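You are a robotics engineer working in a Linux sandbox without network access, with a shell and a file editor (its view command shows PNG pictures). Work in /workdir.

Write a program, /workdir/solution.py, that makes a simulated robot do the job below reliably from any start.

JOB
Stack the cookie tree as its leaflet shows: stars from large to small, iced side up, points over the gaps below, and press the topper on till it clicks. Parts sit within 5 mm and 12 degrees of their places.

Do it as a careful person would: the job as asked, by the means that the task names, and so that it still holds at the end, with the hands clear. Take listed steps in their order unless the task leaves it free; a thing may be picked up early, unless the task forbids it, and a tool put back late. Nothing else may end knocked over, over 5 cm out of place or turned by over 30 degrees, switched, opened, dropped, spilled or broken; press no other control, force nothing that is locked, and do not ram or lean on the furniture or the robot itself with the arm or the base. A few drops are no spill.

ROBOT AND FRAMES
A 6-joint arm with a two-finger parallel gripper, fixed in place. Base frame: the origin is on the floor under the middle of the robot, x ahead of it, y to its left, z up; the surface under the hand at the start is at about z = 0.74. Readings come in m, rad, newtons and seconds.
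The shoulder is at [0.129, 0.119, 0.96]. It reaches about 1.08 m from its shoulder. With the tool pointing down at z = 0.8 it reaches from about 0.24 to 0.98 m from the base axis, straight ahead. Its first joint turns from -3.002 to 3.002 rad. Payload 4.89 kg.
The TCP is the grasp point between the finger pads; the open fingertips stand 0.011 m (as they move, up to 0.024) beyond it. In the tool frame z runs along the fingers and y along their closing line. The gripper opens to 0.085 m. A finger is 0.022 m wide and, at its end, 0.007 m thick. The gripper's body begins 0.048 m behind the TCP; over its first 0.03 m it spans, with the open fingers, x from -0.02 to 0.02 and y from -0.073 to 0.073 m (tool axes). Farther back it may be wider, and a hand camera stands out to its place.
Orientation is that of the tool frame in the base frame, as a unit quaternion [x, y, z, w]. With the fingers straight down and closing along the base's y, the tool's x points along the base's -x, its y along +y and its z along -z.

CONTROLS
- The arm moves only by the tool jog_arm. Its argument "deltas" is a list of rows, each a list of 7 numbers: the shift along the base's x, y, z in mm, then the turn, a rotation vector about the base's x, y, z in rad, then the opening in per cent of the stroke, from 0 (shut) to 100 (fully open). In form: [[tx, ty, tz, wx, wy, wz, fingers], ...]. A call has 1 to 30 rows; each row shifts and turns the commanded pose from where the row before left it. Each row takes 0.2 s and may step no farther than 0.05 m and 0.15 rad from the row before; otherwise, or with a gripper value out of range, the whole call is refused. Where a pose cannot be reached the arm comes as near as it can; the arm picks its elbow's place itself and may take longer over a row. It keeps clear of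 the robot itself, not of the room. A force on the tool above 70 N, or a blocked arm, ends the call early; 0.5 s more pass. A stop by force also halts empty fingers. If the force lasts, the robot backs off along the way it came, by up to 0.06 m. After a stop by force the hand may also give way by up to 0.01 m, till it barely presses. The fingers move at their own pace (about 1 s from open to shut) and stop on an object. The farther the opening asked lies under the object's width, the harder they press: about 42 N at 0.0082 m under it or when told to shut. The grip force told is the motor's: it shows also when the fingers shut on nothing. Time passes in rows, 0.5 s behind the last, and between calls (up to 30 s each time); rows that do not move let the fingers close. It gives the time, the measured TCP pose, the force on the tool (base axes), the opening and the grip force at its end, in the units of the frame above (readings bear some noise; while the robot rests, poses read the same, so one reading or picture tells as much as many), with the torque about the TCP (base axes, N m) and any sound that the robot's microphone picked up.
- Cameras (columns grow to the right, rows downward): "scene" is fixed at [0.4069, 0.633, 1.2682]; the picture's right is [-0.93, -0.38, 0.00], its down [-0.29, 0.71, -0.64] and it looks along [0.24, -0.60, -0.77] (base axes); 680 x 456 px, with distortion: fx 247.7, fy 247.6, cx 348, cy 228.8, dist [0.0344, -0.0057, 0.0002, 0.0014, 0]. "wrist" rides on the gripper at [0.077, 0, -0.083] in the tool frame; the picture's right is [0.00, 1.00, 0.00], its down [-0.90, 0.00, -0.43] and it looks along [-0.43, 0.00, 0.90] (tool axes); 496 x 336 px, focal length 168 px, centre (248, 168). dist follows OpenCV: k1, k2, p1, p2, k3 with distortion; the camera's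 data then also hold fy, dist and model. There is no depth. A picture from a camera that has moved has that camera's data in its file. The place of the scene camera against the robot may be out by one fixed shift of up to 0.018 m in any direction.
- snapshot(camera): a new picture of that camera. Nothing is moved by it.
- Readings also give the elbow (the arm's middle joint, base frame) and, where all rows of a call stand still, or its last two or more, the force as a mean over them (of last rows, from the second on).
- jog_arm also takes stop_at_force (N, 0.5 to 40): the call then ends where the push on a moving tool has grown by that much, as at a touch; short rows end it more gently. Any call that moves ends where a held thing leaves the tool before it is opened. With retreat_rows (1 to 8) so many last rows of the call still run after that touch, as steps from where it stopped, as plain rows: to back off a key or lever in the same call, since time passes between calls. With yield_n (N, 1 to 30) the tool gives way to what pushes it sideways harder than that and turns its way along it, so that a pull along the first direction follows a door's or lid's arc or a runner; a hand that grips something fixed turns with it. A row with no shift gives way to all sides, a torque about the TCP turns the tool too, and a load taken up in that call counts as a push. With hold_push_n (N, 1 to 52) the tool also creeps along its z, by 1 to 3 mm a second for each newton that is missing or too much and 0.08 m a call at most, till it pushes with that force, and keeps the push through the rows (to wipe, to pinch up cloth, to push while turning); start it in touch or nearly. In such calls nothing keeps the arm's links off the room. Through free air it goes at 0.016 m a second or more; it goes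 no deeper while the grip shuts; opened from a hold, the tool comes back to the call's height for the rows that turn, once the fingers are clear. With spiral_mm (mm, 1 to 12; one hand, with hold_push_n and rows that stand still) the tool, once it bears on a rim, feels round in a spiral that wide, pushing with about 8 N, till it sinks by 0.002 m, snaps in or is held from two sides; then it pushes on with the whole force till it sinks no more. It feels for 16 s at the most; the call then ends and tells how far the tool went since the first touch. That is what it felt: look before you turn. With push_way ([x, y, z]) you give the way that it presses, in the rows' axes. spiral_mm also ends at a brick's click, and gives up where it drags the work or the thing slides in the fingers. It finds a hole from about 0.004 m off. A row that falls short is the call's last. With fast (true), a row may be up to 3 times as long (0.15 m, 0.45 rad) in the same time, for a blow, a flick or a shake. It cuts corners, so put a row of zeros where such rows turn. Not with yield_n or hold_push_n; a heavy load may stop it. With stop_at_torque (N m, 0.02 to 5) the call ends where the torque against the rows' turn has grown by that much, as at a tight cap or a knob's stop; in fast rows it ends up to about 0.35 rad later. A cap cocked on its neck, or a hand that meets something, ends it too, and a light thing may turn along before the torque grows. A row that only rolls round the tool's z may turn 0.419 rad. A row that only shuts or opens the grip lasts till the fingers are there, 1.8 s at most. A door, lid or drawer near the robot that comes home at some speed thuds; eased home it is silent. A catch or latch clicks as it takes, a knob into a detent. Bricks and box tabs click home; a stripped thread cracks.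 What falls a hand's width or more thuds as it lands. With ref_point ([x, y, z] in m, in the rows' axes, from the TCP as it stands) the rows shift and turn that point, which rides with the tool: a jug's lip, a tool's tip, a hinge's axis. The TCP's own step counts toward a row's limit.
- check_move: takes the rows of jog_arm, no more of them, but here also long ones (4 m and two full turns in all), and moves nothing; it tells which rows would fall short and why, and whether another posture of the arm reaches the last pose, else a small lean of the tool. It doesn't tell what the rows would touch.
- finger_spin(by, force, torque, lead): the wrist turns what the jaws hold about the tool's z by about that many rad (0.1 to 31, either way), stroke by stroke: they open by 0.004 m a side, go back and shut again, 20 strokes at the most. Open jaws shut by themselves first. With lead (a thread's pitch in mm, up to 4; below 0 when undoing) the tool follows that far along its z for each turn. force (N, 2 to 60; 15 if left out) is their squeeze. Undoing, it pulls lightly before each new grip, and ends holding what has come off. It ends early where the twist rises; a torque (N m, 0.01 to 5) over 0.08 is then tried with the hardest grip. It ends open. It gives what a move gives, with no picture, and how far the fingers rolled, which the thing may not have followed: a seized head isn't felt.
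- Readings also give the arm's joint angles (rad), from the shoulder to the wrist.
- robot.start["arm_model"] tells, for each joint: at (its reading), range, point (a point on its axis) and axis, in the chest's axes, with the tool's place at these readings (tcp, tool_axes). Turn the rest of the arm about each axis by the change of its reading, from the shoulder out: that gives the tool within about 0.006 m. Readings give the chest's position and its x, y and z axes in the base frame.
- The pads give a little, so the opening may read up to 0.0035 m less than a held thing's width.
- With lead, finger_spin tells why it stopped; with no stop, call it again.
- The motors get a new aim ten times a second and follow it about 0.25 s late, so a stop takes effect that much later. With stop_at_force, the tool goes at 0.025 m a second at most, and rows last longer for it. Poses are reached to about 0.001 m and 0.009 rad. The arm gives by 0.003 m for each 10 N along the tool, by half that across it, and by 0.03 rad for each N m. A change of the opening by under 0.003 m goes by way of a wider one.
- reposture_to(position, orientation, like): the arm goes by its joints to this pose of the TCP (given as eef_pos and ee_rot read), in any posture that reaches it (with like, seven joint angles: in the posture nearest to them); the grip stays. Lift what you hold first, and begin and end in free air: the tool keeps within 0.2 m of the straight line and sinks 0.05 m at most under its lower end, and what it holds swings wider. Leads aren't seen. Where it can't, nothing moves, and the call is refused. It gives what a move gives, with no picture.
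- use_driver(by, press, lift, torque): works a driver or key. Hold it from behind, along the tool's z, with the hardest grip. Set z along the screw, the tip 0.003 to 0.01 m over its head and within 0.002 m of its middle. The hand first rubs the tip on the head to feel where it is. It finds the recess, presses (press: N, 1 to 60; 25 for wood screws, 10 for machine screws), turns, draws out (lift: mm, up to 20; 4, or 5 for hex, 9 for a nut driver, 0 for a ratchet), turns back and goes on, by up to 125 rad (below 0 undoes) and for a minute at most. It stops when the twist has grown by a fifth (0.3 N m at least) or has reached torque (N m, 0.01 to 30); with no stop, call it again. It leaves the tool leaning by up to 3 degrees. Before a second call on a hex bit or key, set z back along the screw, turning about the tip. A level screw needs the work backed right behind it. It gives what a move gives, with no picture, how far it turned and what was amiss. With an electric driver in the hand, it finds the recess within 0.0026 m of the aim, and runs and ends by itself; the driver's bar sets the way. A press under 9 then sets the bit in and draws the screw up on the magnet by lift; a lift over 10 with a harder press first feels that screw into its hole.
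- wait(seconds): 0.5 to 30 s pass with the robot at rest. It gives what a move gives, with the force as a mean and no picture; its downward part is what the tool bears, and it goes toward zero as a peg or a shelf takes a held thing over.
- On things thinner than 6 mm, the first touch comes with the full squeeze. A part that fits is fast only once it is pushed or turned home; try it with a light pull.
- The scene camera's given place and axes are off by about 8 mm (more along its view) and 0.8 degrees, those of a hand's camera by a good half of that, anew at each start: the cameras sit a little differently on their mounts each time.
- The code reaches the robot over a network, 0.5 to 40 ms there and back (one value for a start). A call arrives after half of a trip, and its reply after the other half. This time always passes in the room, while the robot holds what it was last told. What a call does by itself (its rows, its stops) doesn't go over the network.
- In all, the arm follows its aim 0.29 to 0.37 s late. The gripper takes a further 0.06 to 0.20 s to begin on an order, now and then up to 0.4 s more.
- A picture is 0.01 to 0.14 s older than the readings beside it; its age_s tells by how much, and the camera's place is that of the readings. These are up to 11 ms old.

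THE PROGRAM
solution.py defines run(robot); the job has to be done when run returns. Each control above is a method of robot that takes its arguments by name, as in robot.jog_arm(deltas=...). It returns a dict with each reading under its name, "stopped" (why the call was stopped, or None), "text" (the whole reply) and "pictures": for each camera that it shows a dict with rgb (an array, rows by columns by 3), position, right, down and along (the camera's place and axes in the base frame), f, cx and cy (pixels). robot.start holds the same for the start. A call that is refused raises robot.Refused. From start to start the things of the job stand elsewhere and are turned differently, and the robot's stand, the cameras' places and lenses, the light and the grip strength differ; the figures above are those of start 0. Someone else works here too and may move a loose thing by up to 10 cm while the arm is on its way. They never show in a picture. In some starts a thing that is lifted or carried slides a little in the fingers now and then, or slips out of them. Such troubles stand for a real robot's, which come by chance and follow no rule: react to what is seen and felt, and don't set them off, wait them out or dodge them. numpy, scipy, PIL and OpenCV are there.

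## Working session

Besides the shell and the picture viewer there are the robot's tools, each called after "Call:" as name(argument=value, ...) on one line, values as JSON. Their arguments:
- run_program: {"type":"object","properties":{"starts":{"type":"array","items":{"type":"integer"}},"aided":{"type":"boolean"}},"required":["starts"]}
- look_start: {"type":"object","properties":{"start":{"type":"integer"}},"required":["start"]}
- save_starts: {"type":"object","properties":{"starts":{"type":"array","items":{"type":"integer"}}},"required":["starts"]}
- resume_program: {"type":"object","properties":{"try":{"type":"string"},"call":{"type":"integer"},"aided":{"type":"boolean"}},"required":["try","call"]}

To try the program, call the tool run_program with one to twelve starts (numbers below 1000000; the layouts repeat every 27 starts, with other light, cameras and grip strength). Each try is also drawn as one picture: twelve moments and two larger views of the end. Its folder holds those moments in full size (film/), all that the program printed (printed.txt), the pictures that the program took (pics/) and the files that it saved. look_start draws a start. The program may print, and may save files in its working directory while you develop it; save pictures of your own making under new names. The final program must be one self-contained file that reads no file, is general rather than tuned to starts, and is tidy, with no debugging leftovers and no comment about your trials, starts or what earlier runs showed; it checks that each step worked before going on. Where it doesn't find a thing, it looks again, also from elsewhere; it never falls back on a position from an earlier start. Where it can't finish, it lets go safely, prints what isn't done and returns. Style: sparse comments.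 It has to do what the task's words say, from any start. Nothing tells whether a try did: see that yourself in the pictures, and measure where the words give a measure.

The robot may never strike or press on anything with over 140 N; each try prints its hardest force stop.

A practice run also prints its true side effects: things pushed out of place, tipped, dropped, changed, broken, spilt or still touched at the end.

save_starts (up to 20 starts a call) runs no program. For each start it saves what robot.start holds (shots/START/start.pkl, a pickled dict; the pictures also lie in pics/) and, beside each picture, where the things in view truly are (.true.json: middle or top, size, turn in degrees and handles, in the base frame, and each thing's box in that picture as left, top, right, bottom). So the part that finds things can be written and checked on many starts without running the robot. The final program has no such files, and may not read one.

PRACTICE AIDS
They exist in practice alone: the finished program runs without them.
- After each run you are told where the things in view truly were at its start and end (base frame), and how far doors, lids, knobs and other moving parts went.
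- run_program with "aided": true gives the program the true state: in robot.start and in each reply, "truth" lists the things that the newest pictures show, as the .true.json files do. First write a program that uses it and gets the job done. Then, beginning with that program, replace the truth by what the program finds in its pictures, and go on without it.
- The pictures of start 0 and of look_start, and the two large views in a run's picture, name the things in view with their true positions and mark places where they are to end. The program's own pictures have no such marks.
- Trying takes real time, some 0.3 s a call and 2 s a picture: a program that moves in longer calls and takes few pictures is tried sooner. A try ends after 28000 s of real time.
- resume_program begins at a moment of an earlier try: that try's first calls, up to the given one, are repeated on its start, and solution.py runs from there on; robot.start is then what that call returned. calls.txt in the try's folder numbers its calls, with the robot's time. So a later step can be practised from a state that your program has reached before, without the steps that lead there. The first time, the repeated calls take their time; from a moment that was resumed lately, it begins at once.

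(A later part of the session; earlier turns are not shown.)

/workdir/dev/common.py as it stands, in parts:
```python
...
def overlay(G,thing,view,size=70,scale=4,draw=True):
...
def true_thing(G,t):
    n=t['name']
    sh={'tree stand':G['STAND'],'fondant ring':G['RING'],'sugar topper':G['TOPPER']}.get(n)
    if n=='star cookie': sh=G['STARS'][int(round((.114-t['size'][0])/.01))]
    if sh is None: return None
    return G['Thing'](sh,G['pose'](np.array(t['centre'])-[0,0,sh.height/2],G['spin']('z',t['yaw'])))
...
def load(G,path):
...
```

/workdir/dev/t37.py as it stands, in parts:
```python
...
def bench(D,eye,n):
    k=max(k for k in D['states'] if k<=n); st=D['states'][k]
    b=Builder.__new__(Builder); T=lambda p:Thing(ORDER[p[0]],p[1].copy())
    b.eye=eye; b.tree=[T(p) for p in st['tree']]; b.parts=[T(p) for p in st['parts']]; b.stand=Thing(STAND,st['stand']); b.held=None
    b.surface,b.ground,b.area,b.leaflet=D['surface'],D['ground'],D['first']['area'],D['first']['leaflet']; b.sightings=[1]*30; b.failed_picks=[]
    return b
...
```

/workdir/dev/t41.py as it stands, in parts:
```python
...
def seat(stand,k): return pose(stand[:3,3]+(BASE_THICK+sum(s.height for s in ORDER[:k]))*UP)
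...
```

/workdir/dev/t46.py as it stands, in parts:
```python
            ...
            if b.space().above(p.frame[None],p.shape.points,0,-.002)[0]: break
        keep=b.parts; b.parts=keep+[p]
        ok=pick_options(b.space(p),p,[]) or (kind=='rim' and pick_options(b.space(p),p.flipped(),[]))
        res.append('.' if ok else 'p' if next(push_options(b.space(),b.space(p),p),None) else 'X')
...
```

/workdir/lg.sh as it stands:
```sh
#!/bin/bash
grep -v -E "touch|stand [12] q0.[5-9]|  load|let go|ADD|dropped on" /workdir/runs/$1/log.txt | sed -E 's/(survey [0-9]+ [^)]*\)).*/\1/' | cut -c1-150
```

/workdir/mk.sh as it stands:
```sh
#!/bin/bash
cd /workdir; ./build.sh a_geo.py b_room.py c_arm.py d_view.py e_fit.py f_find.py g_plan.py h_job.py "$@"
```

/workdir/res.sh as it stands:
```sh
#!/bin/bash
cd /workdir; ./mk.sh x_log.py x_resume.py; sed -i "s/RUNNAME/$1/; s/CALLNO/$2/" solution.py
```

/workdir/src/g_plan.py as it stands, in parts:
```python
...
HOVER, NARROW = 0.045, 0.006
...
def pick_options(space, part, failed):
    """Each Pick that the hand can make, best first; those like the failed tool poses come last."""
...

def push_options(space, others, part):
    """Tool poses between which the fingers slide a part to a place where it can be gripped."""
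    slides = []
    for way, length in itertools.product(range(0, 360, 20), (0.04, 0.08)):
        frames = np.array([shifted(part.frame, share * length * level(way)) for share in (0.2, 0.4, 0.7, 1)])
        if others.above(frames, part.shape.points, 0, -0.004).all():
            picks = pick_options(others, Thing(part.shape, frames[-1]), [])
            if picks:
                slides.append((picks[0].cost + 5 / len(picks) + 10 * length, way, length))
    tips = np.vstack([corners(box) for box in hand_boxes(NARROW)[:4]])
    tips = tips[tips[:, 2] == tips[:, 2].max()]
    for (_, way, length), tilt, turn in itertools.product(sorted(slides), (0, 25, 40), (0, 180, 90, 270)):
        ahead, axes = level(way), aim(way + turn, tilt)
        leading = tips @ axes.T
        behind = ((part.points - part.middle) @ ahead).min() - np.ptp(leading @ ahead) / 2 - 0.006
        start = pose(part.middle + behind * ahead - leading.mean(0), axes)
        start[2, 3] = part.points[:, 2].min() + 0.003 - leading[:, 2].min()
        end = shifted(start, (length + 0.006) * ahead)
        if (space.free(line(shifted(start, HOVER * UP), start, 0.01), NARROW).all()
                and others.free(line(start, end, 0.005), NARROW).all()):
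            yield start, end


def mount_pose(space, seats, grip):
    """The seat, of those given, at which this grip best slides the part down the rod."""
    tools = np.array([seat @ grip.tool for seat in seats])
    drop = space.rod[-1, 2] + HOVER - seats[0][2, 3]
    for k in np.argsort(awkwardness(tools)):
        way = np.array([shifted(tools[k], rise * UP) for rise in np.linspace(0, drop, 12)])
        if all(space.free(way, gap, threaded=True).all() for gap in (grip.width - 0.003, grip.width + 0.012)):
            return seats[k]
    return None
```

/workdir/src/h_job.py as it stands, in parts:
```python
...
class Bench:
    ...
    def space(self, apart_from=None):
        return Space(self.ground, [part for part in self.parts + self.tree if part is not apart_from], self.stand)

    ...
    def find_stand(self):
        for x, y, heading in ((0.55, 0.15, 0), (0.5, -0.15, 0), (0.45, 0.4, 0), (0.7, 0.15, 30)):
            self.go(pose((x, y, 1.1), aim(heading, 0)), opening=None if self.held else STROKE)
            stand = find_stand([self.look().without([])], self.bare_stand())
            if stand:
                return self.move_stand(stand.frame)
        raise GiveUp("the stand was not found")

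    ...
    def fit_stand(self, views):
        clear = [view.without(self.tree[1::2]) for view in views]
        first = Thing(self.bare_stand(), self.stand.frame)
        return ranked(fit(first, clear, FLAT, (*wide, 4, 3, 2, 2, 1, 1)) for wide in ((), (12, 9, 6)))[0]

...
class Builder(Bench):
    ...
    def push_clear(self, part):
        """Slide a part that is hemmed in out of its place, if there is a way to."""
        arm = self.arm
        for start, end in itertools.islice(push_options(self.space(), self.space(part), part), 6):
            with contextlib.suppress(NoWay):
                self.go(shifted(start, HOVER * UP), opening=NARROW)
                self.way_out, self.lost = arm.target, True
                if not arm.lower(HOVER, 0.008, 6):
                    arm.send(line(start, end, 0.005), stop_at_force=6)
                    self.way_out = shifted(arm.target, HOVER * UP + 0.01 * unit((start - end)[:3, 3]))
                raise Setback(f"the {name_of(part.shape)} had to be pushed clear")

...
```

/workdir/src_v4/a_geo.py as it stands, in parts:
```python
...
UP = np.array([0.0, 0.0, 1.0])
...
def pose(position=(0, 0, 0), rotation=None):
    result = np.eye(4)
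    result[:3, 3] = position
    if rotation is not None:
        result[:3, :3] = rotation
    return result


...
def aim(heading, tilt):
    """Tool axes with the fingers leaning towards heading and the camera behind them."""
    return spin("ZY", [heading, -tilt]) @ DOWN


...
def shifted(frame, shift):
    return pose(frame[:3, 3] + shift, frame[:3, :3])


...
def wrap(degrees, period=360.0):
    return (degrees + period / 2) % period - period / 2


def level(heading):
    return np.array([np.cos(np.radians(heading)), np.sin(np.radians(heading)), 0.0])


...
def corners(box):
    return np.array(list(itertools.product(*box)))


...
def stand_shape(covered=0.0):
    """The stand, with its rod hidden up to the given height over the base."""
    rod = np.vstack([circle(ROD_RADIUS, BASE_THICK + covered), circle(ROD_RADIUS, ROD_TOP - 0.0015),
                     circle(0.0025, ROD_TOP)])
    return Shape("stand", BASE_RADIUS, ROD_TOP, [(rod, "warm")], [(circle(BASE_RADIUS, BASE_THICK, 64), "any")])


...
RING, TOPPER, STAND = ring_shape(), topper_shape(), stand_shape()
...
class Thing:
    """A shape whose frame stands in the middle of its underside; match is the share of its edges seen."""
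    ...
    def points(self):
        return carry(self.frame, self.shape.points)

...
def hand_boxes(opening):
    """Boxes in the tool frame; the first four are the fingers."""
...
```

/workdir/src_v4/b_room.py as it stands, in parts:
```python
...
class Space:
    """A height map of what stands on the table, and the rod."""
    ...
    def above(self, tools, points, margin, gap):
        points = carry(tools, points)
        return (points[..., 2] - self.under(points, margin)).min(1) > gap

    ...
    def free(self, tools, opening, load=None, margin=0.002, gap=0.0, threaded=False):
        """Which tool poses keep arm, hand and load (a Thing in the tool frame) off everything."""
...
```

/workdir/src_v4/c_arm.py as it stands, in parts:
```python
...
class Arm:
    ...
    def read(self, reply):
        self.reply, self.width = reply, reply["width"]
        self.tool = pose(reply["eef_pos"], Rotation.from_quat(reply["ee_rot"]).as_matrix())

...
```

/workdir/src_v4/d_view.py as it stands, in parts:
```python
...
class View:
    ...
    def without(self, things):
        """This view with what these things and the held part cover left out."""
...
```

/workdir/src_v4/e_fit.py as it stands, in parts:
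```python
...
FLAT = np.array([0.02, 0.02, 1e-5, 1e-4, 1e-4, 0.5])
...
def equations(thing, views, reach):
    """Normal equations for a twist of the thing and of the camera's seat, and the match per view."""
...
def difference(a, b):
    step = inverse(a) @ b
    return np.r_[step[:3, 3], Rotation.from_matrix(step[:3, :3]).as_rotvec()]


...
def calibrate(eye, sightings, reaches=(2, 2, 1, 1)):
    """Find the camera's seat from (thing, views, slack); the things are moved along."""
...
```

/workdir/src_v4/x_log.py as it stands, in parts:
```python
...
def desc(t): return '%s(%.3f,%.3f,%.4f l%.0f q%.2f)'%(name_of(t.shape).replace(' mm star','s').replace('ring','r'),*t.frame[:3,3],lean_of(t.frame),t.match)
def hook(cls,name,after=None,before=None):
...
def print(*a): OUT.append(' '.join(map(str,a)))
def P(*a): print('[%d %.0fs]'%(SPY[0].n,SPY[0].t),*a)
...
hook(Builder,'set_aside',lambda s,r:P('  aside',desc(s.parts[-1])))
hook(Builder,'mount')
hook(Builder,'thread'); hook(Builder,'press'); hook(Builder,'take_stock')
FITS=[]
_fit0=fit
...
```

```bash
cd /workdir && python - <<'E'
s=open('dev/t46.py').read()
s=s.replace("        b.parts=keep\n","""        if res[-1]=='X' and len(sys.argv)>2:
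            o=b.space(p); sl=[w for w in range(0,360,20) if o.above(np.array([shifted(p.frame,s*.08*level(w)) for s in (.2,.4,.7,1)]),p.shape.points,0,-.004).all()]
            pk=[w for w in sl if pick_options(o,Thing(p.shape,shifted(p.frame,.08*level(w))),[])]
            d=p.middle-b.stand.frame[:3,3]; print('   r %.0f dir %.0f z %.4f'%(1000*np.hypot(*d[:2]),np.degrees(np.arctan2(d[1],d[0])),p.points[:,2].min()),'axis %.0f'%np.degrees(np.arctan2(p.frame[1,2],p.frame[0,2])),len(sl),pk)
        b.parts=keep
""")
open('dev/t46.py','w').write(s)
E
OMP_NUM_THREADS=1 python dev/t46.py 0 v
```

```text
   r 101 dir -3 z 0.7401 axis -80 11 [0, 20, 40, 60, 80, 260, 280, 300, 320, 340]
   r 119 dir -124 z 0.7399 axis -20 5 [120, 140, 160]
   r 97 dir 177 z 0.7399 axis -120 11 [100, 120, 140, 160, 180, 200, 220, 240, 260]
   r 99 dir 143 z 0.7399 axis -160 5 [140, 160, 180, 200, 220]
   r 101 dir 69 z 0.7401 axis -20 3 [320, 340]
   r 100 dir 36 z 0.7399 axis -40 5 [0, 20, 300, 320, 340]
   r 102 dir -139 z 0.7401 axis 120 6 [120, 140, 160, 180, 200, 220]
1080 16 topper .p...XXp.XXp.XpXp.Xp....p 6s
   r 97 dir -2 z 0.7400 axis 0 9 [0, 60, 80, 100, 260, 280, 300, 320, 340]
   r 111 dir -152 z 0.7400 axis 0 0 []
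   r 109 dir -172 z 0.7400 axis 0 2 [80, 100]
200 3 ring ................X..XX.... 4s
   r 101 dir -46 z 0.7400 axis 0 5 []
   r 106 dir -31 z 0.7400 axis 0 5 []
   r 87 dir -13 z 0.7400 axis 150 8 []
   r 102 dir -165 z 0.7400 axis 60 5 [100, 120]
   r 123 dir -53 z 0.7400 axis 0 4 []
   r 100 dir 27 z 0.7400 axis 0 6 []
200 3 rim XX.....X........XX....X.. 2s
200 3 star ......................... 1s
200 3 flip .....................p... 1s
   r 98 dir 3 z 0.7400 axis 0 8 [60, 80, 100, 260, 280, 300, 320, 340]
700 9 ring ..........X.............. 3s
   r 94 dir 150 z 0.7400 axis 60 6 [120, 140, 160, 180, 200, 220]
   r 90 dir 43 z 0.7400 axis 0 4 []
   r 90 dir 63 z 0.7400 axis 120 2 [0]
   r 113 dir 1 z 0.7400 axis 0 10 []
   r 139 dir 40 z 0.7400 axis 0 5 []
   r 119 dir 127 z 0.7400 axis 90 5 [180, 200, 220, 240]
700 9 rim ....X........XX..X...X..X 2s
700 9 star ......................... 2s
700 9 flip ......................... 2s
```

```bash
cd /workdir && python - <<'E'
s=open('src/g_plan.py').read()
a=s.index('def push_options'); b=s.index('def mount_pose')
s=s[:a]+'''def push_options(space, others, part):
    """Tool poses between which the fingers slide a part to a place with more room, best first."""
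    slides = []
    for way, length in itertools.product(range(0, 360, 15), (0.04, 0.08)):
        frames = np.array([shifted(part.frame, share * length * level(way)) for share in (0.2, 0.4, 0.7, 1)])
        if others.above(frames, part.shape.points, 0, -0.004).all():
            picks = pick_options(others, Thing(part.shape, frames[-1]), [])
            room = np.linalg.norm((frames[-1, :3, 3] - others.rod[0])[:2])
            slides.append((picks[0].cost + 5 / len(picks) + 10 * length if picks else 30 - room, way, length))
    tips = np.vstack([corners(box) for box in hand_boxes(NARROW)[:4]])
    tips = tips[tips[:, 2] == tips[:, 2].max()]
    stances = sorted(itertools.product(range(0, 360, 15), (0, 25, 40, -25)), key=lambda s: abs(wrap(s[0], 90)))
    for _, way, length in sorted(slides):
        ahead = level(way)
        starts = np.array([pose(part.middle, aim(way + turn, tilt)) for turn, tilt in stances])
        for start in starts:
            leading = tips @ start[:3, :3].T
            behind = ((part.points - part.middle) @ ahead).min() - np.ptp(leading @ ahead) / 2 - 0.006
            start[:3, 3] += behind * ahead - leading.mean(0)
            start[2, 3] = part.points[:, 2].min() + 0.003 - leading[:, 2].min()
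        for share in np.linspace(0, 1, 6):
            starts = starts[space.free(pose(share * HOVER * UP) @ starts, NARROW)]
            starts = starts[others.free(pose(share * length * ahead) @ starts, NARROW)]
        if len(starts):
            yield starts[0], shifted(starts[0], length * ahead)


'''+s[b:]
open('src/g_plan.py','w').write(s)
E
OMP_NUM_THREADS=1 python dev/t46.py 0 v;  OMP_NUM_THREADS=1 python dev/t46.py 1
```

```text
   r 101 dir 69 z 0.7401 axis -20 3 [320, 340]
1080 16 topper .p...ppp.ppp.Xppp.pp....p 7s
   r 111 dir -152 z 0.7400 axis 0 0 []
   r 109 dir -172 z 0.7400 axis 0 2 [80, 100]
200 3 ring ................p..XX.... 5s
   r 87 dir -13 z 0.7400 axis 150 8 []
   r 102 dir -165 z 0.7400 axis 60 5 [100, 120]
200 3 rim pp.....X........Xp....p.. 3s
200 3 star ......................... 1s
   r 139 dir -14 z 0.7400 axis -90 0 []
200 3 flip .....................X... 1s
700 9 ring ..........p.............. 3s
700 9 rim ....p........pp..p...p..p 3s
700 9 star ......................... 2s
700 9 flip ......................... 2s
1080 16 topper ..pp..p.p.pppppp...p.p..p 5s
200 3 ring ......................... 2s
200 3 rim ..p.p.p..pp.......X....pp 3s
200 3 star ..............X.......... 1s
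200 3 flip ...X.......p............. 1s
700 9 ring .........X........X...... 4s
700 9 rim .p....X.....p...p....X... 3s
700 9 star ......................... 2s
700 9 flip ......................... 2s
```

```bash
cd /workdir && python - <<'E'
s=open('src/h_job.py').read()
s=s.replace('''        """Slide a part that is hemmed in out of its place, if there is a way to."""
        arm = self.arm
        for start, end in itertools.islice(push_options(self.space(), self.space(part), part), 6):
''','''        """Slide a part that is hemmed in out of its place, if need be with other loose parts ahead of it."""
        arm = self.arm
        pushes = (push for others in (self.space(part), Space(self.ground, self.tree, self.stand))
                  for push in push_options(self.space(), others, part))
        for start, end in itertools.islice(pushes, 6):
''')
open('src/h_job.py','w').write(s)
s=open('src/x_log.py').read()
s=s.replace("hook(Builder,'mount')\n","hook(Builder,'mount')\nhook(Builder,'push_clear',None,lambda s,p:P('  PUSH?',desc(p)))\n")
open('src/x_log.py','w').write(s)
E
./res.sh 022_start4 1080; head -c 600 runs/022_start4/calls.txt; sed -n 1078,1083p runs/022_start4/calls.txt | cut -c1-150
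```

```text
1 2.5 s jog_arm
2 2.5 s snapshot
3 6.5 s jog_arm
4 6.5 s snapshot
5 9.8 s jog_arm
6 9.8 s snapshot
7 13.1 s jog_arm
8 13.2 s snapshot
9 16.7 s jog_arm
10 16.7 s snapshot
11 19.6 s jog_arm
12 19.6 s snapshot
13 22.4 s jog_arm
14 22.4 s snapshot
15 25.3 s jog_arm
16 25.3 s snapshot
17 29.2 s jog_arm
18 29.2 s snapshot
19 33.4 s jog_arm
20 33.4 s snapshot
21 36.1 s jog_arm
22 36.1 s snapshot
23 40.4 s jog_arm
24 40.5 s snapshot
25 55.5 s jog_arm
26 55.5 s snapshot
27 59.4 s jog_arm
28 59.4 s snapshot
29 62.7 s jog_arm
30 64.3 s jog_arm
31 66.6 s jog_arm
32 67.5 s jog_arm
33 68.4 s jog_arm
34 69.21078 2015.3 s jog_arm
1079 2016.8 s jog_arm
1080 2021.5 s jog_arm
1081 2022.7 s jog_arm
1082 2026.4 s jog_arm
1083 2028.5 s jog_arm
```

Call:
resume_program(try="022_start4", call=1080, aided=true)

```text
start 4: the program ran to its end; ended at 2335 s after 155 calls; force stops 0; side effects: none; picture: runs/023_start4/film.png
truly, at the start (base frame, m): tree stand middle [0.7, 0.19, 0.849], turned -90.0 degrees; fondant ring middle [0.629, 0.569, 0.753], turned -37.0 degrees; star cookie middle [0.884, 0.566, 0.754], turned 101.0 degrees; fondant ring middle [0.491, 0.318, 0.745], turned 77.0 degrees; star cookie middle [0.886, -0.157, 0.754], turned -134.0 degrees; fondant ring middle [0.537, 0.263, 0.745], turned -169.0 degrees; star cookie middle [0.858, 0.066, 0.754], turned 8.0 degrees; fondant ring middle [0.59, 0.239, 0.745], turned -41.0 degrees; star cookie middle [0.737, 0.399, 0.754], turned -50.0 degrees; fondant ring middle [0.554, -0.159, 0.745], turned 122.0 degrees; star cookie middle [0.725, -0.14, 0.754], turned 9.0 degrees; fondant ring middle [0.485, -0.151, 0.745], turned -31.0 degrees; star cookie middle [0.566, 0.147, 0.746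], turned 76.0 degrees; fondant ring middle [0.854, 0.216, 0.745], turned -118.0 degrees; star cookie middle [0.873, 0.366, 0.754], turned 16.0 degrees; fondant ring middle [0.632, -0.197, 0.75], turned -170.0 degrees
truly, at the end (base frame, m): tree stand middle [0.7, 0.19, 0.849], turned -90.0 degrees; star cookie middle [0.701, 0.19, 0.779], turned -25.0 degrees; star cookie middle [0.701, 0.191, 0.802], turned -123.0 degrees; star cookie middle [0.701, 0.191, 0.824], turned 89.0 degrees; star cookie middle [0.701, 0.19, 0.847], turned -1.0 degrees; star cookie middle [0.7, 0.19, 0.87], turned 29.0 degrees; star cookie middle [0.7, 0.19, 0.893], turned 118.0 degrees; star cookie middle [0.7, 0.19, 0.916], turned 28.0 degrees; star cookie middle [0.7, 0.19, 0.939], turned 118.0 degrees; sugar topper middle [0.7, 0.19, 0.97], turned 90.0 degrees
Trying again: the topper had to be pushed clear.
Trying again: the topper had to be pushed clear.
[154 2335s] END 17 cpu 24
```

```bash
cd /workdir; ./lg.sh 023_start4; ./mk.sh x_log.py
```

```text
[8 2035s]   inspect False 2 topper(0.700,0.189,0.9441 l0 q0.17) q0.17 dyaw -28.0 dz -0.9
[22 2058s] survey 1 topper(0.705,0.102,0.7549 l101 q0.58)
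[26 2068s]   tree surplus 0 turn 90 3(5) -1(-2) -0(-1) 3(-1) -1(-1) 1(-2) 0(-2) -2(?)
[30 2075s]   PUSH? topper(0.707,0.105,0.7550 l98 q0.69)
Trying again: the topper had to be pushed clear.
[42 2103s]   inspect False 2 topper(0.701,0.188,0.9438 l1 q0.18) q0.18 dyaw -14.2 dz -1.2
[56 2126s] survey 1 topper(0.753,0.118,0.7592 l105 q0.62)
[60 2135s]   tree surplus 0 turn 90 3(5) -1(-2) 0(-1) 2(-1) -1(-1) 2(-2) -0(-2) -2(?)
[65 2150s]   PUSH? topper(0.755,0.120,0.7557 l95 q0.57)
Trying again: the topper had to be pushed clear.
[77 2178s]   inspect False 2 topper(0.701,0.189,0.9440 l1 q0.18) q0.18 dyaw -25.9 dz -1.0
[91 2201s] survey 1 topper(0.783,0.123,0.7559 l104 q0.57)
[95 2211s]   tree surplus 0 turn 90 3(5) -1(-2) 1(-1) 1(-1) -2(-1) 1(-2) -0(-2) -2(?)
[106 2241s]   take topper(0.782,0.126,0.7525 l94 q0.67) 
[114 2251s]   fetched False style 36 32 2 ang [ 55. -29.   5.] w 0.0327 off [0.5 0.  1.2]
[122 2271s]   aside topper(0.640,0.020,0.7480 l0 q0.00)
[128 2284s]   tree surplus 0 turn 90 3(5) -1(-2) 1(-1) 2(-1) -2(-1) 1(-2) -0(-2) -2(?)
[134 2297s]   take topper(0.640,0.019,0.7508 l2 q0.67) 
[138 2303s]   fetched True style 0 9 19 ang [15.  1.  0.] w 0.0096 off [1.3 0.  0.4]
[153 2331s]   inspect True 1 topper(0.700,0.189,0.9494 l1 q0.54) q0.54 dyaw 0.1 dz 4.4
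[154 2335s] END 17 cpu 24
```

Call:
run_program(starts=[28,29,30,32,34,35,37,38], aided=true)

```text
start 28: the program ran to its end; ended at 1251 s after 681 calls; force stops 0; side effects: none; picture: runs/024_start28/film.png
truly, at the start (base frame, m): tree stand middle [0.784, 0.033, 0.849], turned -87.0 degrees; fondant ring middle [0.723, 0.186, 0.753], turned 32.0 degrees; star cookie middle [0.782, 0.441, 0.753], turned -155.0 degrees; fondant ring middle [0.912, 0.308, 0.753], turned -141.0 degrees; star cookie middle [1.032, -0.283, 0.751], turned 108.0 degrees; fondant ring middle [0.888, 0.406, 0.753], turned 17.0 degrees; star cookie middle [0.948, -0.112, 0.754], turned 17.0 degrees; fondant ring middle [0.622, 0.287, 0.75], turned -21.0 degrees; star cookie middle [0.944, 0.068, 0.746], turned 127.0 degrees; fondant ring middle [0.56, -0.193, 0.745], turned 154.0 degrees; star cookie middle [0.844, -0.278, 0.754], turned 43.0 degrees; fondant ring middle [0.66, -0.067, 0.745], turned 10.0 degrees; star cookie middle [0.857, 0.193, 0.754], turned -48.0 degrees; fondant ring middle [0.701, -0.226, 0.752], turned -83.0 degrees; star cookie middle [0.74, 0.295, 0.754], turned 89.0 degrees; fondant ring middle [0.728, -0.377, 0.745], turned 115.0 degrees
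truly, at the end (base frame, m): tree stand middle [0.784, 0.033, 0.849], turned -87.0 degrees; star cookie middle [0.785, 0.033, 0.779], turned 150.0 degrees; star cookie middle [0.784, 0.034, 0.802], turned -180.0 degrees; star cookie middle [0.785, 0.033, 0.824], turned 30.0 degrees; star cookie middle [0.785, 0.034, 0.847], turned -179.0 degrees; star cookie middle [0.784, 0.033, 0.87], turned 89.0 degrees; star cookie middle [0.783, 0.032, 0.893], turned -60.0 degrees; fondant ring middle [0.783, 0.032, 0.927], turned 99.0 degrees; star cookie middle [0.784, 0.033, 0.916], turned 90.0 degrees; star cookie middle [0.784, 0.033, 0.939], turned 180.0 degrees; sugar topper middle [0.784, 0.033, 0.97], turned -90.0 degrees
Trying again: stopped in row 4: the held thing left the tool.
Trying again: the stand is not where it was.
Trying again: the stand is not where it was.
[681 1251s] END 17 cpu 53

start 29: the program ran to its end; ended at 912 s after 514 calls; force stops 0; side effects: none; picture: runs/024_start29/film.png
truly, at the start (base frame, m): tree stand middle [0.65, 0.19, 0.849], turned -90.0 degrees; fondant ring middle [0.47, 0.44, 0.745], turned 173.0 degrees; star cookie middle [0.76, 0.527, 0.754], turned -136.0 degrees; fondant ring middle [0.417, 0.32, 0.745], turned 160.0 degrees; star cookie middle [0.78, -0.188, 0.754], turned 93.0 degrees; fondant ring middle [0.516, 0.089, 0.745], turned 36.0 degrees; star cookie middle [0.815, -0.034, 0.754], turned -92.0 degrees; fondant ring middle [0.849, 0.14, 0.745], turned 106.0 degrees; star cookie middle [0.809, 0.262, 0.75], turned 34.0 degrees; fondant ring middle [0.519, -0.163, 0.745], turned 100.0 degrees; star cookie middle [0.678, -0.017, 0.754], turned -121.0 degrees; fondant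 ring middle [0.445, 0.253, 0.745], turned -90.0 degrees; star cookie middle [0.611, 0.41, 0.754], turned -17.0 degrees; fondant ring middle [0.695, -0.248, 0.745], turned -98.0 degrees; star cookie middle [0.498, 0.592, 0.746], turned 20.0 degrees; fondant ring middle [0.667, -0.1, 0.753], turned 79.0 degrees
truly, at the end (base frame, m): tree stand middle [0.65, 0.19, 0.849], turned -90.0 degrees; fondant ring middle [0.651, 0.19, 0.904], turned 135.0 degrees; star cookie middle [0.651, 0.19, 0.779], turned -150.0 degrees; star cookie middle [0.651, 0.19, 0.802], turned 120.0 degrees; star cookie middle [0.651, 0.189, 0.824], turned -90.0 degrees; fondant ring middle [0.65, 0.189, 0.927], turned 111.0 degrees; star cookie middle [0.65, 0.19, 0.847], turned -60.0 degrees; fondant ring middle [0.651, 0.19, 0.881], turned 127.0 degrees; star cookie middle [0.651, 0.19, 0.87], turned -90.0 degrees; star cookie middle [0.651, 0.19, 0.893], turned -60.0 degrees; star cookie middle [0.651, 0.189, 0.916], turned -30.0 degrees; star cookie middle [0.65, 0.19, 0.939], turned 0.0 degrees; sugar topper middle [0.65, 0.19, 0.97], turned 90.0 degrees
Trying again: the topper has shifted in the fingers.
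[514 912s] END 17 cpu 43

start 30: the program ran to its end; ended at 788 s after 453 calls; force stops 0; side effects: none; picture: runs/024_start30/film.png
truly, at the start (base frame, m): tree stand middle [0.669, 0.244, 0.849], turned -82.0 degrees; fondant ring middle [0.7, 0.519, 0.753], turned 147.0 degrees; star cookie middle [0.729, 0.653, 0.751], turned -151.0 degrees; fondant ring middle [0.474, 0.376, 0.745], turned -136.0 degrees; star cookie middle [0.758, -0.177, 0.754], turned -105.0 degrees; fondant ring middle [0.559, 0.495, 0.753], turned -64.0 degrees; star cookie middle [0.813, 0.071, 0.754], turned 89.0 degrees; fondant ring middle [0.528, 0.431, 0.745], turned 77.0 degrees; star cookie middle [0.799, 0.435, 0.754], turned 14.0 degrees; fondant ring middle [0.824, 0.302, 0.745], turned 38.0 degrees; star cookie middle [0.589, -0.178, 0.751], turned -94.0 degrees; fondant ring middle [0.641, -0.094, 0.753], turned -21.0 degrees; star cookie middle [0.479, 0.26, 0.746], turned -55.0 degrees; fondant ring middle [0.465, 0.041, 0.745], turned 82.0 degrees; star cookie middle [0.439, 0.587, 0.746], turned 94.0 degrees; fondant ring middle [0.836, -0.074, 0.751], turned -78.0 degrees
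truly, at the end (base frame, m): tree stand middle [0.668, 0.244, 0.849], turned -82.0 degrees; star cookie middle [0.668, 0.244, 0.779], turned 150.0 degrees; star cookie middle [0.669, 0.244, 0.802], turned -60.0 degrees; star cookie middle [0.669, 0.244, 0.824], turned 90.0 degrees; star cookie middle [0.668, 0.243, 0.847], turned 60.0 degrees; fondant ring middle [0.669, 0.244, 0.927], turned 30.0 degrees; star cookie middle [0.669, 0.244, 0.87], turned -30.0 degrees; fondant ring middle [0.668, 0.244, 0.904], turned 9.0 degrees; star cookie middle [0.668, 0.243, 0.893], turned -60.0 degrees; star cookie middle [0.668, 0.244, 0.916], turned 30.0 degrees; star cookie middle [0.668, 0.244, 0.939], turned 0.0 degrees; sugar topper middle [0.668, 0.244, 0.97], turned 90.0 degrees
[453 788s] END 17 cpu 36

start 32: the program ran to its end; ended at 1016 s after 556 calls; force stops 0; side effects: none; picture: runs/024_start32/film.png
truly, at the start (base frame, m): tree stand middle [0.641, 0.181, 0.849], turned -94.0 degrees; fondant ring middle [0.516, 0.483, 0.745], turned -49.0 degrees; star cookie middle [0.788, 0.584, 0.752], turned 7.0 degrees; fondant ring middle [0.812, 0.457, 0.753], turned -180.0 degrees; star cookie middle [0.85, -0.189, 0.754], turned 60.0 degrees; fondant ring middle [0.756, 0.256, 0.745], turned 100.0 degrees; star cookie middle [0.683, -0.209, 0.752], turned 99.0 degrees; fondant ring middle [0.406, 0.274, 0.745], turned -149.0 degrees; star cookie middle [0.831, 0.356, 0.754], turned 91.0 degrees; fondant ring middle [0.475, 0.307, 0.745], turned -94.0 degrees; star cookie middle [0.381, -0.045, 0.746], turned 57.0 degrees; fondant ring middle [0.416, 0.032, 0.745], turned -2.0 degrees; star cookie middle [0.675, 0.35, 0.754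], turned 32.0 degrees; fondant ring middle [0.666, 0.069, 0.753], turned 140.0 degrees; star cookie middle [0.424, 0.456, 0.746], turned -177.0 degrees; fondant ring middle [0.651, -0.035, 0.753], turned 107.0 degrees
truly, at the end (base frame, m): tree stand middle [0.641, 0.181, 0.849], turned -94.0 degrees; star cookie middle [0.643, 0.181, 0.779], turned -29.0 degrees; star cookie middle [0.642, 0.181, 0.802], turned 119.0 degrees; star cookie middle [0.643, 0.181, 0.824], turned 90.0 degrees; star cookie middle [0.641, 0.18, 0.847], turned 119.0 degrees; star cookie middle [0.643, 0.181, 0.87], turned 30.0 degrees; star cookie middle [0.642, 0.18, 0.893], turned 0.0 degrees; star cookie middle [0.642, 0.18, 0.916], turned 150.0 degrees; star cookie middle [0.642, 0.18, 0.939], turned 180.0 degrees; sugar topper middle [0.641, 0.181, 0.97], turned 90.0 degrees
Trying again: the 104 mm star did not go onto the rod.
Trying again: the 104 mm star did not go onto the rod.
[556 1016s] END 17 cpu 50

start 34: the program ran to its end; ended at 879 s after 467 calls; force stops 0; side effects: none; picture: runs/024_start34/film.png
truly, at the start (base frame, m): tree stand middle [0.525, 0.245, 0.849], turned 174.0 degrees; fondant ring middle [0.688, 0.272, 0.745], turned -134.0 degrees; star cookie middle [0.769, 0.56, 0.754], turned -134.0 degrees; fondant ring middle [0.533, 0.422, 0.753], turned -93.0 degrees; star cookie middle [0.791, -0.117, 0.754], turned 81.0 degrees; fondant ring middle [0.6, 0.376, 0.753], turned 27.0 degrees; star cookie middle [0.77, 0.123, 0.754], turned -78.0 degrees; fondant ring middle [0.773, 0.313, 0.745], turned 95.0 degrees; star cookie middle [0.765, 0.414, 0.754], turned -148.0 degrees; fondant ring middle [0.654, 0.204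, 0.745], turned -39.0 degrees; star cookie middle [0.364, 0.032, 0.746], turned 29.0 degrees; fondant ring middle [0.455, 0.062, 0.745], turned -90.0 degrees; star cookie middle [0.427, 0.586, 0.746], turned -106.0 degrees; fondant ring middle [0.631, -0.025, 0.753], turned -8.0 degrees; star cookie middle [0.596, 0.625, 0.753], turned 93.0 degrees; fondant ring middle [0.615, 0.063, 0.753], turned 10.0 degrees
truly, at the end (base frame, m): tree stand middle [0.525, 0.245, 0.849], turned 174.0 degrees; star cookie middle [0.525, 0.245, 0.779], turned -150.0 degrees; star cookie middle [0.525, 0.245, 0.802], turned 119.0 degrees; star cookie middle [0.526, 0.245, 0.824], turned -90.0 degrees; star cookie middle [0.525, 0.245, 0.847], turned 180.0 degrees; star cookie middle [0.525, 0.246, 0.87], turned -29.0 degrees; star cookie middle [0.524, 0.245, 0.893], turned -120.0 degrees; star cookie middle [0.524, 0.245, 0.916], turned 31.0 degrees; star cookie middle [0.524, 0.245, 0.939], turned -120.0 degrees; sugar topper middle [0.525, 0.245, 0.97], turned -90.0 degrees
Trying again: the ring is not where it was.
Trying again: the fingers missed the ring.
Trying again: the ring is not where it was.
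[467 880s] END 17 cpu 50

start 35: the program ran to its end; ended at 832 s after 460 calls; force stops 0; side effects: none; picture: runs/024_start35/film.png
truly, at the start (base frame, m): tree stand middle [0.633, 0.045, 0.849], turned -92.0 degrees; fondant ring middle [0.553, 0.173, 0.753], turned 121.0 degrees; star cookie middle [0.858, 0.438, 0.746], turned -65.0 degrees; fondant ring middle [0.359, 0.139, 0.745], turned 136.0 degrees; star cookie middle [0.749, -0.287, 0.754], turned -160.0 degrees; fondant ring middle [0.751, 0.103, 0.745], turned 77.0 degrees; star cookie middle [0.706, -0.152, 0.754], turned 84.0 degrees; fondant ring middle [0.426, 0.173, 0.745], turned -91.0 degrees; star cookie middle [0.7, 0.227, 0.754], turned 2.0 degrees; fondant ring middle [0.456, -0.011, 0.745], turned -44.0 degrees; star cookie middle [0.41, -0.326, 0.746], turned -105.0 degrees; fondant ring middle [0.63, -0.33, 0.753], turned -112.0 degrees; star cookie middle [0.595, 0.328, 0.754], turned -98.0 degrees; fondant ring middle [0.614, -0.282, 0.753], turned -83.0 degrees; star cookie middle [0.411, 0.382, 0.746], turned 88.0 degrees; fondant ring middle [0.466, -0.208, 0.745], turned -76.0 degrees
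truly, at the end (base frame, m): tree stand middle [0.633, 0.045, 0.849], turned -92.0 degrees; star cookie middle [0.633, 0.044, 0.779], turned -90.0 degrees; star cookie middle [0.633, 0.045, 0.802], turned -120.0 degrees; fondant ring middle [0.632, 0.044, 0.927], turned -22.0 degrees; star cookie middle [0.632, 0.045, 0.824], turned 91.0 degrees; star cookie middle [0.632, 0.044, 0.847], turned 0.0 degrees; star cookie middle [0.632, 0.044, 0.87], turned -30.0 degrees; star cookie middle [0.632, 0.045, 0.893], turned -120.0 degrees; star cookie middle [0.632, 0.044, 0.916], turned 30.0 degrees; star cookie middle [0.632, 0.044, 0.939], turned 60.0 degrees; sugar topper middle [0.633, 0.045, 0.97], turned -90.0 degrees
[460 832s] END 17 cpu 43

start 37: the program ran to its end; ended at 869 s after 478 calls; force stops 0; side effects: none; picture: runs/024_start37/film.png
truly, at the start (base frame, m): tree stand middle [0.591, 0.176, 0.849], turned -90.0 degrees; fondant ring middle [0.403, 0.475, 0.745], turned 78.0 degrees; star cookie middle [0.803, 0.517, 0.754], turned 157.0 degrees; fondant ring middle [0.599, 0.63, 0.745], turned -91.0 degrees; star cookie middle [0.69, -0.229, 0.754], turned -140.0 degrees; fondant ring middle [0.46, 0.376, 0.745], turned -42.0 degrees; star cookie middle [0.748, 0.136, 0.746], turned -86.0 degrees; fondant ring middle [0.407, 0.113, 0.745], turned 75.0 degrees; star cookie middle [0.721, 0.369, 0.754], turned -1.0 degrees; fondant ring middle [0.439, 0.305, 0.745], turned -110.0 degrees; star cookie middle [0.387, -0.107, 0.746], turned 80.0 degrees; fondant ring middle [0.66, 0.009, 0.753], turned 90.0 degrees; star cookie middle [0.609, 0.324, 0.754], turned 32.0 degrees; fondant ring middle [0.652, -0.054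, 0.753], turned 145.0 degrees; star cookie middle [0.655, 0.51, 0.754], turned 33.0 degrees; fondant ring middle [0.509, -0.039, 0.751], turned -85.0 degrees
truly, at the end (base frame, m): tree stand middle [0.591, 0.176, 0.849], turned -90.0 degrees; star cookie middle [0.592, 0.176, 0.779], turned 150.0 degrees; star cookie middle [0.592, 0.177, 0.802], turned -121.0 degrees; star cookie middle [0.591, 0.176, 0.824], turned -151.0 degrees; fondant ring middle [0.591, 0.177, 0.904], turned 70.0 degrees; star cookie middle [0.592, 0.176, 0.847], turned -1.0 degrees; star cookie middle [0.591, 0.177, 0.87], turned 29.0 degrees; star cookie middle [0.591, 0.177, 0.893], turned -1.0 degrees; star cookie middle [0.591, 0.177, 0.916], turned -30.0 degrees; fondant ring middle [0.592, 0.177, 0.927], turned -67.0 degrees; star cookie middle [0.591, 0.177, 0.939], turned -179.0 degrees; sugar topper middle [0.591, 0.176, 0.97], turned 90.0 degrees
[478 869s] END 17 cpu 43

start 38: the program ran to its end; ended at 792 s after 470 calls; force stops 0; side effects: none; picture: runs/024_start38/film.png
truly, at the start (base frame, m): tree stand middle [0.65, 0.09, 0.849], turned -90.0 degrees; fondant ring middle [0.662, 0.335, 0.753], turned 156.0 degrees; star cookie middle [0.816, 0.482, 0.754], turned 75.0 degrees; fondant ring middle [0.679, 0.263, 0.753], turned -74.0 degrees; star cookie middle [0.853, -0.247, 0.754], turned 18.0 degrees; fondant ring middle [0.654, 0.529, 0.745], turned -110.0 degrees; star cookie middle [0.78, -0.085, 0.754], turned -37.0 degrees; fondant ring middle [0.545, 0.132, 0.745], turned 83.0 degrees; star cookie middle [0.79, 0.289, 0.754], turned 10.0 degrees; fondant ring middle [0.637, -0.047, 0.753], turned 164.0 degrees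; star cookie middle [0.474, -0.289, 0.746], turned 91.0 degrees; fondant ring middle [0.511, 0.026, 0.745], turned 160.0 degrees; star cookie middle [0.429, 0.083, 0.746], turned 39.0 degrees; fondant ring middle [0.595, -0.225, 0.753], turned 57.0 degrees; star cookie middle [0.432, 0.42, 0.746], turned 146.0 degrees; fondant ring middle [0.696, -0.367, 0.745], turned -150.0 degrees
truly, at the end (base frame, m): tree stand middle [0.65, 0.09, 0.849], turned -90.0 degrees; star cookie middle [0.651, 0.09, 0.779], turned 30.0 degrees; star cookie middle [0.651, 0.09, 0.802], turned 60.0 degrees; star cookie middle [0.65, 0.09, 0.824], turned -30.0 degrees; star cookie middle [0.65, 0.09, 0.847], turned 0.0 degrees; fondant ring middle [0.65, 0.09, 0.927], turned -176.0 degrees; star cookie middle [0.65, 0.091, 0.87], turned 154.0 degrees; star cookie middle [0.65, 0.091, 0.893], turned 1.0 degrees; fondant ring middle [0.65, 0.091, 0.904], turned 90.0 degrees; star cookie middle [0.65, 0.09, 0.916], turned 89.0 degrees; star cookie middle [0.649, 0.09, 0.939], turned -120.0 degrees; sugar topper middle [0.65, 0.09, 0.97], turned -90.0 degrees
[470 792s] END 17 cpu 42
```

```bash
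cd /workdir; for r in 28 29 32 34; do echo "== $r"; grep keen runs/024_start$r/log.txt; grep -v -E "touch|ADD" runs/024_start$r/log.txt | sed -E 's/(survey [0-9]+ [^)]*\)).*/\1/' | cut -c1-130 | grep -B5 -A3 Trying | head -48; done
```

```text
== 28
[192 339s] keen 0.85
Trying again: the stand was moved.
Trying again: the stand was moved.
Trying again: the stand was moved.
Trying again: the stand was moved.
Trying again: the stand was moved.
Trying again: the stand was moved.
Trying again: the stand was moved.
[192 339s] keen 0.85
[192 339s] survey 17 r(0.888,0.406,0.7488 l3 q0.98)
[198 361s]   take r(0.888,0.406,0.7486 l1 q0.97) TRUE d[ 0. -0.  1.] tilt 0 size 24
--
[208 379s]   load q0.62 up -0.4 hinge 0.0 yaw 0.0
[213 395s]   let go at r(0.784,0.032,0.7625 l1 q0.00) F [-0.1, 0.0, 3.1] ang [  0. -35.  -0.]
[216 398s]   inspect True 1 r(0.783,0.033,0.7626 l1 q0.87) q0.87 dyaw -2.9 dz 1.6
[223 411s]   take 114s(0.782,0.440,0.7475 l7 q0.86) TRUE d[ 0. -0.  0.] tilt 7 size 114
   [231] ['stopped in row 4: the held thing left the tool'] F[-0.2, 1.3, 0.0] w0.0514 z0.8192
Trying again: stopped in row 4: the held thing left the tool.
[240 437s]   stand 2 q0.25 [0.4 0.4]
Trying again: the stand is not where it was.
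[246 448s]   stand 2 q0.25 [0.1 0.4]
Trying again: the stand is not where it was.
[252 459s]   stand 2 q0.56 [0.8 0.1]
[252 459s]   inspect False 2 114s(0.784,0.033,0.7716 l0 q0.04) q0.04 dyaw 0.4 dz -0.4
[266 482s] survey 16 114s(0.773,0.436,0.7477 l7 q0.77)
== 29
[24 39s] keen 0.88
[454 800s]   stand 2 q0.82 [0.8 0.1]
[454 800s]   tree surplus 0 turn 90 -0(0) -0(0) -0(0) 0(0) -1(0) -1(0) 1(0) 0(?)
[460 813s]   take topper(0.779,0.178,0.7420 l4 q0.80) 
[467 822s]   fetched True style -12 9 19 ang [-0. 14. -4.] w 0.0100 off [-0.1  0.  -0.5]
[470 830s]   stand 1 q0.88 [-0.6  0.4]
Trying again: the topper has shifted in the fingers.
[476 846s]   let go at topper(0.639,0.007,0.7499 l0 q0.00) F [0.8, 0.7, 0.8] ang [-0. 12.  0.]
[478 848s]   aside topper(0.640,0.008,0.7480 l0 q0.00)
[483 858s]   stand 2 q0.82 [-0.2  0.4]
== 32
[24 40s] keen 0.70
[119 230s]   take 104s(0.849,-0.188,0.7496 l8 q0.87) TRUE d[-0. -0.  2.] tilt 9 size 104
[125 239s]   fetched True style 20 56 1 ang [-31. -13.   4.] w 0.0559 off [-0.3  0.   0.6]
[127 244s]   stand 1 q0.83 [ 0.2 -0.6]
[127 244s]   load q0.49 up 0.9 hinge -1.7 yaw 0.5
[135 255s]   load q0.62 up -0.4 hinge 18.7 yaw 0.0
Trying again: the 104 mm star did not go onto the rod.
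[141 268s]   let go at 104s(0.639,-0.049,0.7503 l0 q0.00) F [-0.1, -0.1, 0.2] ang [-1. -3. -0.]
[143 270s]   aside 104s(0.638,-0.048,0.7480 l0 q0.00)
[150 282s]   take 104s(0.640,-0.049,0.7502 l0 q1.07) TRUE d[-1.  0.  2.] tilt 0 size 104
[154 289s]   fetched True style 20 56 1 ang [  0. -21.   0.] w 0.0557 off [0.3 0.  0.9]
[156 293s]   stand 1 q0.78 [ 0.1 -0.6]
[158 296s]   stand 2 q0.70 [ 0.1 -0.7]
[160 300s]   load q0.51 up 0.5 hinge -2.1 yaw 0.3
[167 310s]   load q0.59 up 0.0 hinge 14.6 yaw 0.1
Trying again: the 104 mm star did not go onto the rod.
[173 322s]   let go at 104s(0.638,-0.049,0.7512 l0 q0.00) F [0.0, 0.4, 0.4] ang [-1. -8. -0.]
[175 326s]   aside 104s(0.638,-0.048,0.7480 l0 q0.00)
[182 337s]   take 104s(0.639,-0.050,0.7500 l0 q1.07) TRUE d[-1. -1.  2.] tilt 0 size 104
== 34
[24 39s] keen 0.86
[353 679s]   stand 1 q0.55 [-0.7  0.4]
[353 679s]   load q0.53 up 0.1 hinge 0.9 yaw 0.1
[356 686s]   load q0.52 up -0.0 hinge -0.2 yaw -0.2
[358 689s]   let go at 54s(0.524,0.245,0.9105 l0 q0.00) F [-1.2, -0.4, 1.1] ang [  0. -19.  -0.]
[361 692s]   inspect True 1 54s(0.525,0.245,0.9099 l0 q0.62) q0.62 dyaw 0.5 dz -0.1
Trying again: the ring is not where it was.
[374 719s]   take r(0.688,0.272,0.7405 l1 q0.99) TRUE d[-0. -0.  1.] tilt 0 size 24
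Trying again: the fingers missed the ring.
Trying again: the ring is not where it was.
[393 754s]   take r(0.670,0.219,0.7404 l1 q0.96) TRUE d[-0. -0.  1.] tilt 0 size 24
[398 762s]   fetched True style 20 24 1 ang [ 36. -21.  -1.] w 0.0235 off [0.3 0.  0.2]
[400 766s]   stand 1 q0.66 [-0.   0.4]
```

```bash
cd /workdir && cat > dev/t47.py <<'E'
from t37 import *
import t37; globals().update(vars(t37))
D,eye=load(G,'/workdir/runs/024_start28/D.pkl')
P={p['n']:p for p in D['pics']}
print([(p['n'],p['stage'][-1]) for p in D['pics'][:13]])
tr=[t for t in D['pics'][0]['truth'] if 'stand' in t['name']][0]; S=true_thing(G,tr)
ims=[]
for p in D['pics'][:12]:
    m=equations(S,[p['view']],1)[2]; print(p['n'],m.round(2))
for n in [p['n'] for p in D['pics'][8:12]]+[n for n in P if 236<=n<=252][:4]:
    ims.append(overlay(G,S,P[n]['view'],280,1,False))
    print(n,equations(S,[P[n]['view']],1)[2].round(2))
cv2.imwrite('/workdir/pics/s6.png',np.vstack([np.hstack(ims[:4]),np.hstack(ims[4:8])])[...,::-1])
E
OMP_NUM_THREADS=1 python dev/t47.py
```

```text
[(2, 'take_stock'), (4, 'survey'), (6, 'survey'), (8, 'survey'), (10, 'survey'), (12, 'survey'), (14, 'survey'), (16, 'survey'), (18, 'calibrate_on_stand'), (20, 'calibrate_on_stand'), (22, 'calibrate_on_stand'), (24, 'calibrate_on_stand'), (26, 'take_stock')]
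2 [[120.     0.64]]
4 [[201.     0.71]]
6 []
8 [[252.     0.56]]
10 [[53.    0.43]]
12 [[183.     0.63]]
14 [[64.    0.93]]
16 [[77.    0.78]]
18 [[246.     0.59]]
20 [[267.     0.55]]
22 [[185.    0.6]]
24 [[232.     0.57]]
18 [[246.     0.59]]
20 [[267.     0.55]]
22 [[185.    0.6]]
24 [[232.     0.57]]
236 [[121.     0.67]]
238 [[271.     0.48]]
240 [[273.     0.54]]
242 [[120.     0.63]]
```

View /workdir/pics/s6.png

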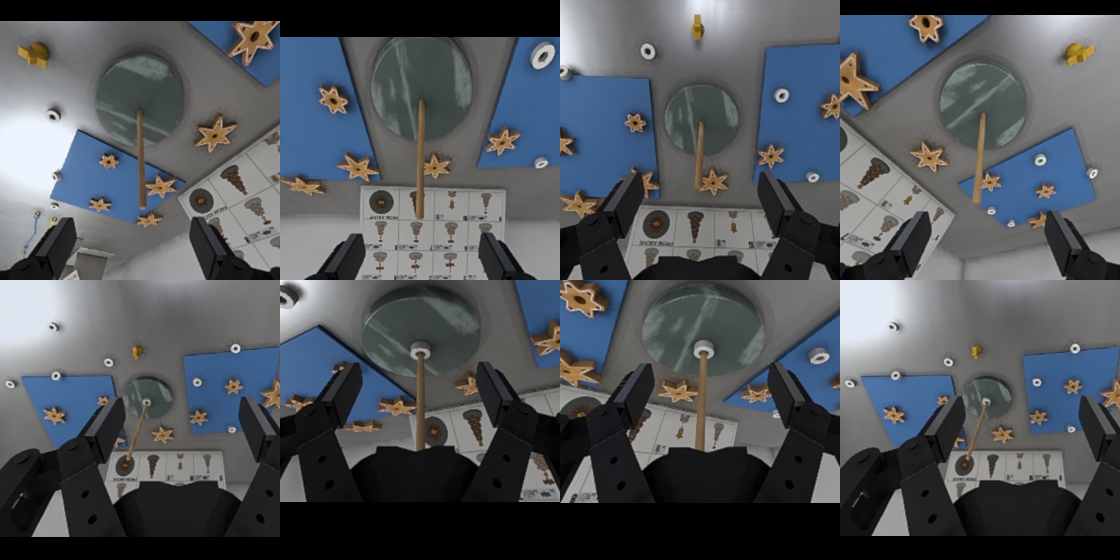

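```bash
cd /workdir && cat > dev/t48.py <<'E'
from t37 import *
import t37; globals().update(vars(t37))
D,eye=load(G,'/workdir/runs/024_start28/D.pkl')
P={p['n']:p for p in D['pics']}
tr=[t for t in D['pics'][0]['truth'] if 'stand' in t['name']][0]; S=true_thing(G,tr)
final=eye.seat.copy(); keen=eye.keen; print(difference(np.eye(4),final)*1e3)
err=lambda s:((s.frame-S.frame)[:2,3]*1e3).round(1)
for k in (0,12,84):
    eye.seat=np.eye(4); eye.keen=1
    s=find_stand([D['pics'][k]['view'].without([])],STAND); print(err(s),'%.2f'%s.match)
    views=[p['view'] for p in D['pics'][k+1:k+12]]
    calibrate(eye,[(s,views,FLAT)],(10, 8, 6, 4, 3, 2, 2, 1)); print('  ',err(s),equations(s,views,1)[2].T.round(2)[1],difference(final,eye.seat)*1e3)
eye.seat=final; eye.keen=keen
for n in (236,242,248):
    s=find_stand([P[n]['view'].without([])],stand_shape(.011)); print(n,err(s),'%.2f'%s.match)
    b=bench(D,eye,n); b.stand=Thing(STAND,s.frame); r=b.fit_stand([P[n+2]['view'],P[n+4]['view']]); print('  ',err(r),'%.2f'%r.match)
E
OMP_NUM_THREADS=1 python dev/t48.py
```

```text
[ 3.0713  1.4523 -6.8719  0.8431  0.7587  5.0041]
[-11.6   2.8] 0.45
   [-7.5 -0.2] [0.13 0.07 0.09 0.14 0.23 0.28 0.36 0.11 0.12 0.09] [-6.3449  0.1349  4.9994  1.2858  2.9133  0.4403]
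[-11.3   2.5] 0.46
   [-6.9 -0.3] [0.13 0.07 0.09 0.13 0.25 0.31 0.36 0.09 0.13 0.09] [-5.1637  0.2285  5.0991  0.7448  1.329   0.1179]
[-1.8 -1.6] 0.53
   [-0.2 -0.2] [0.67 0.51 0.57 0.77 0.62 0.5  0.51 0.49 0.47] [ 0.0215  1.3126 -0.5172  3.504   0.0113 -0.7236]
236 [-0.6  0.4] 0.70
   [ 0.2 -0.4] 0.62
242 [-10.3   3.9] 0.49
   [-10.3   4.4] 0.25
248 [-0.8 -0.2] 0.64
   [-0.  -0.2] 0.57
```

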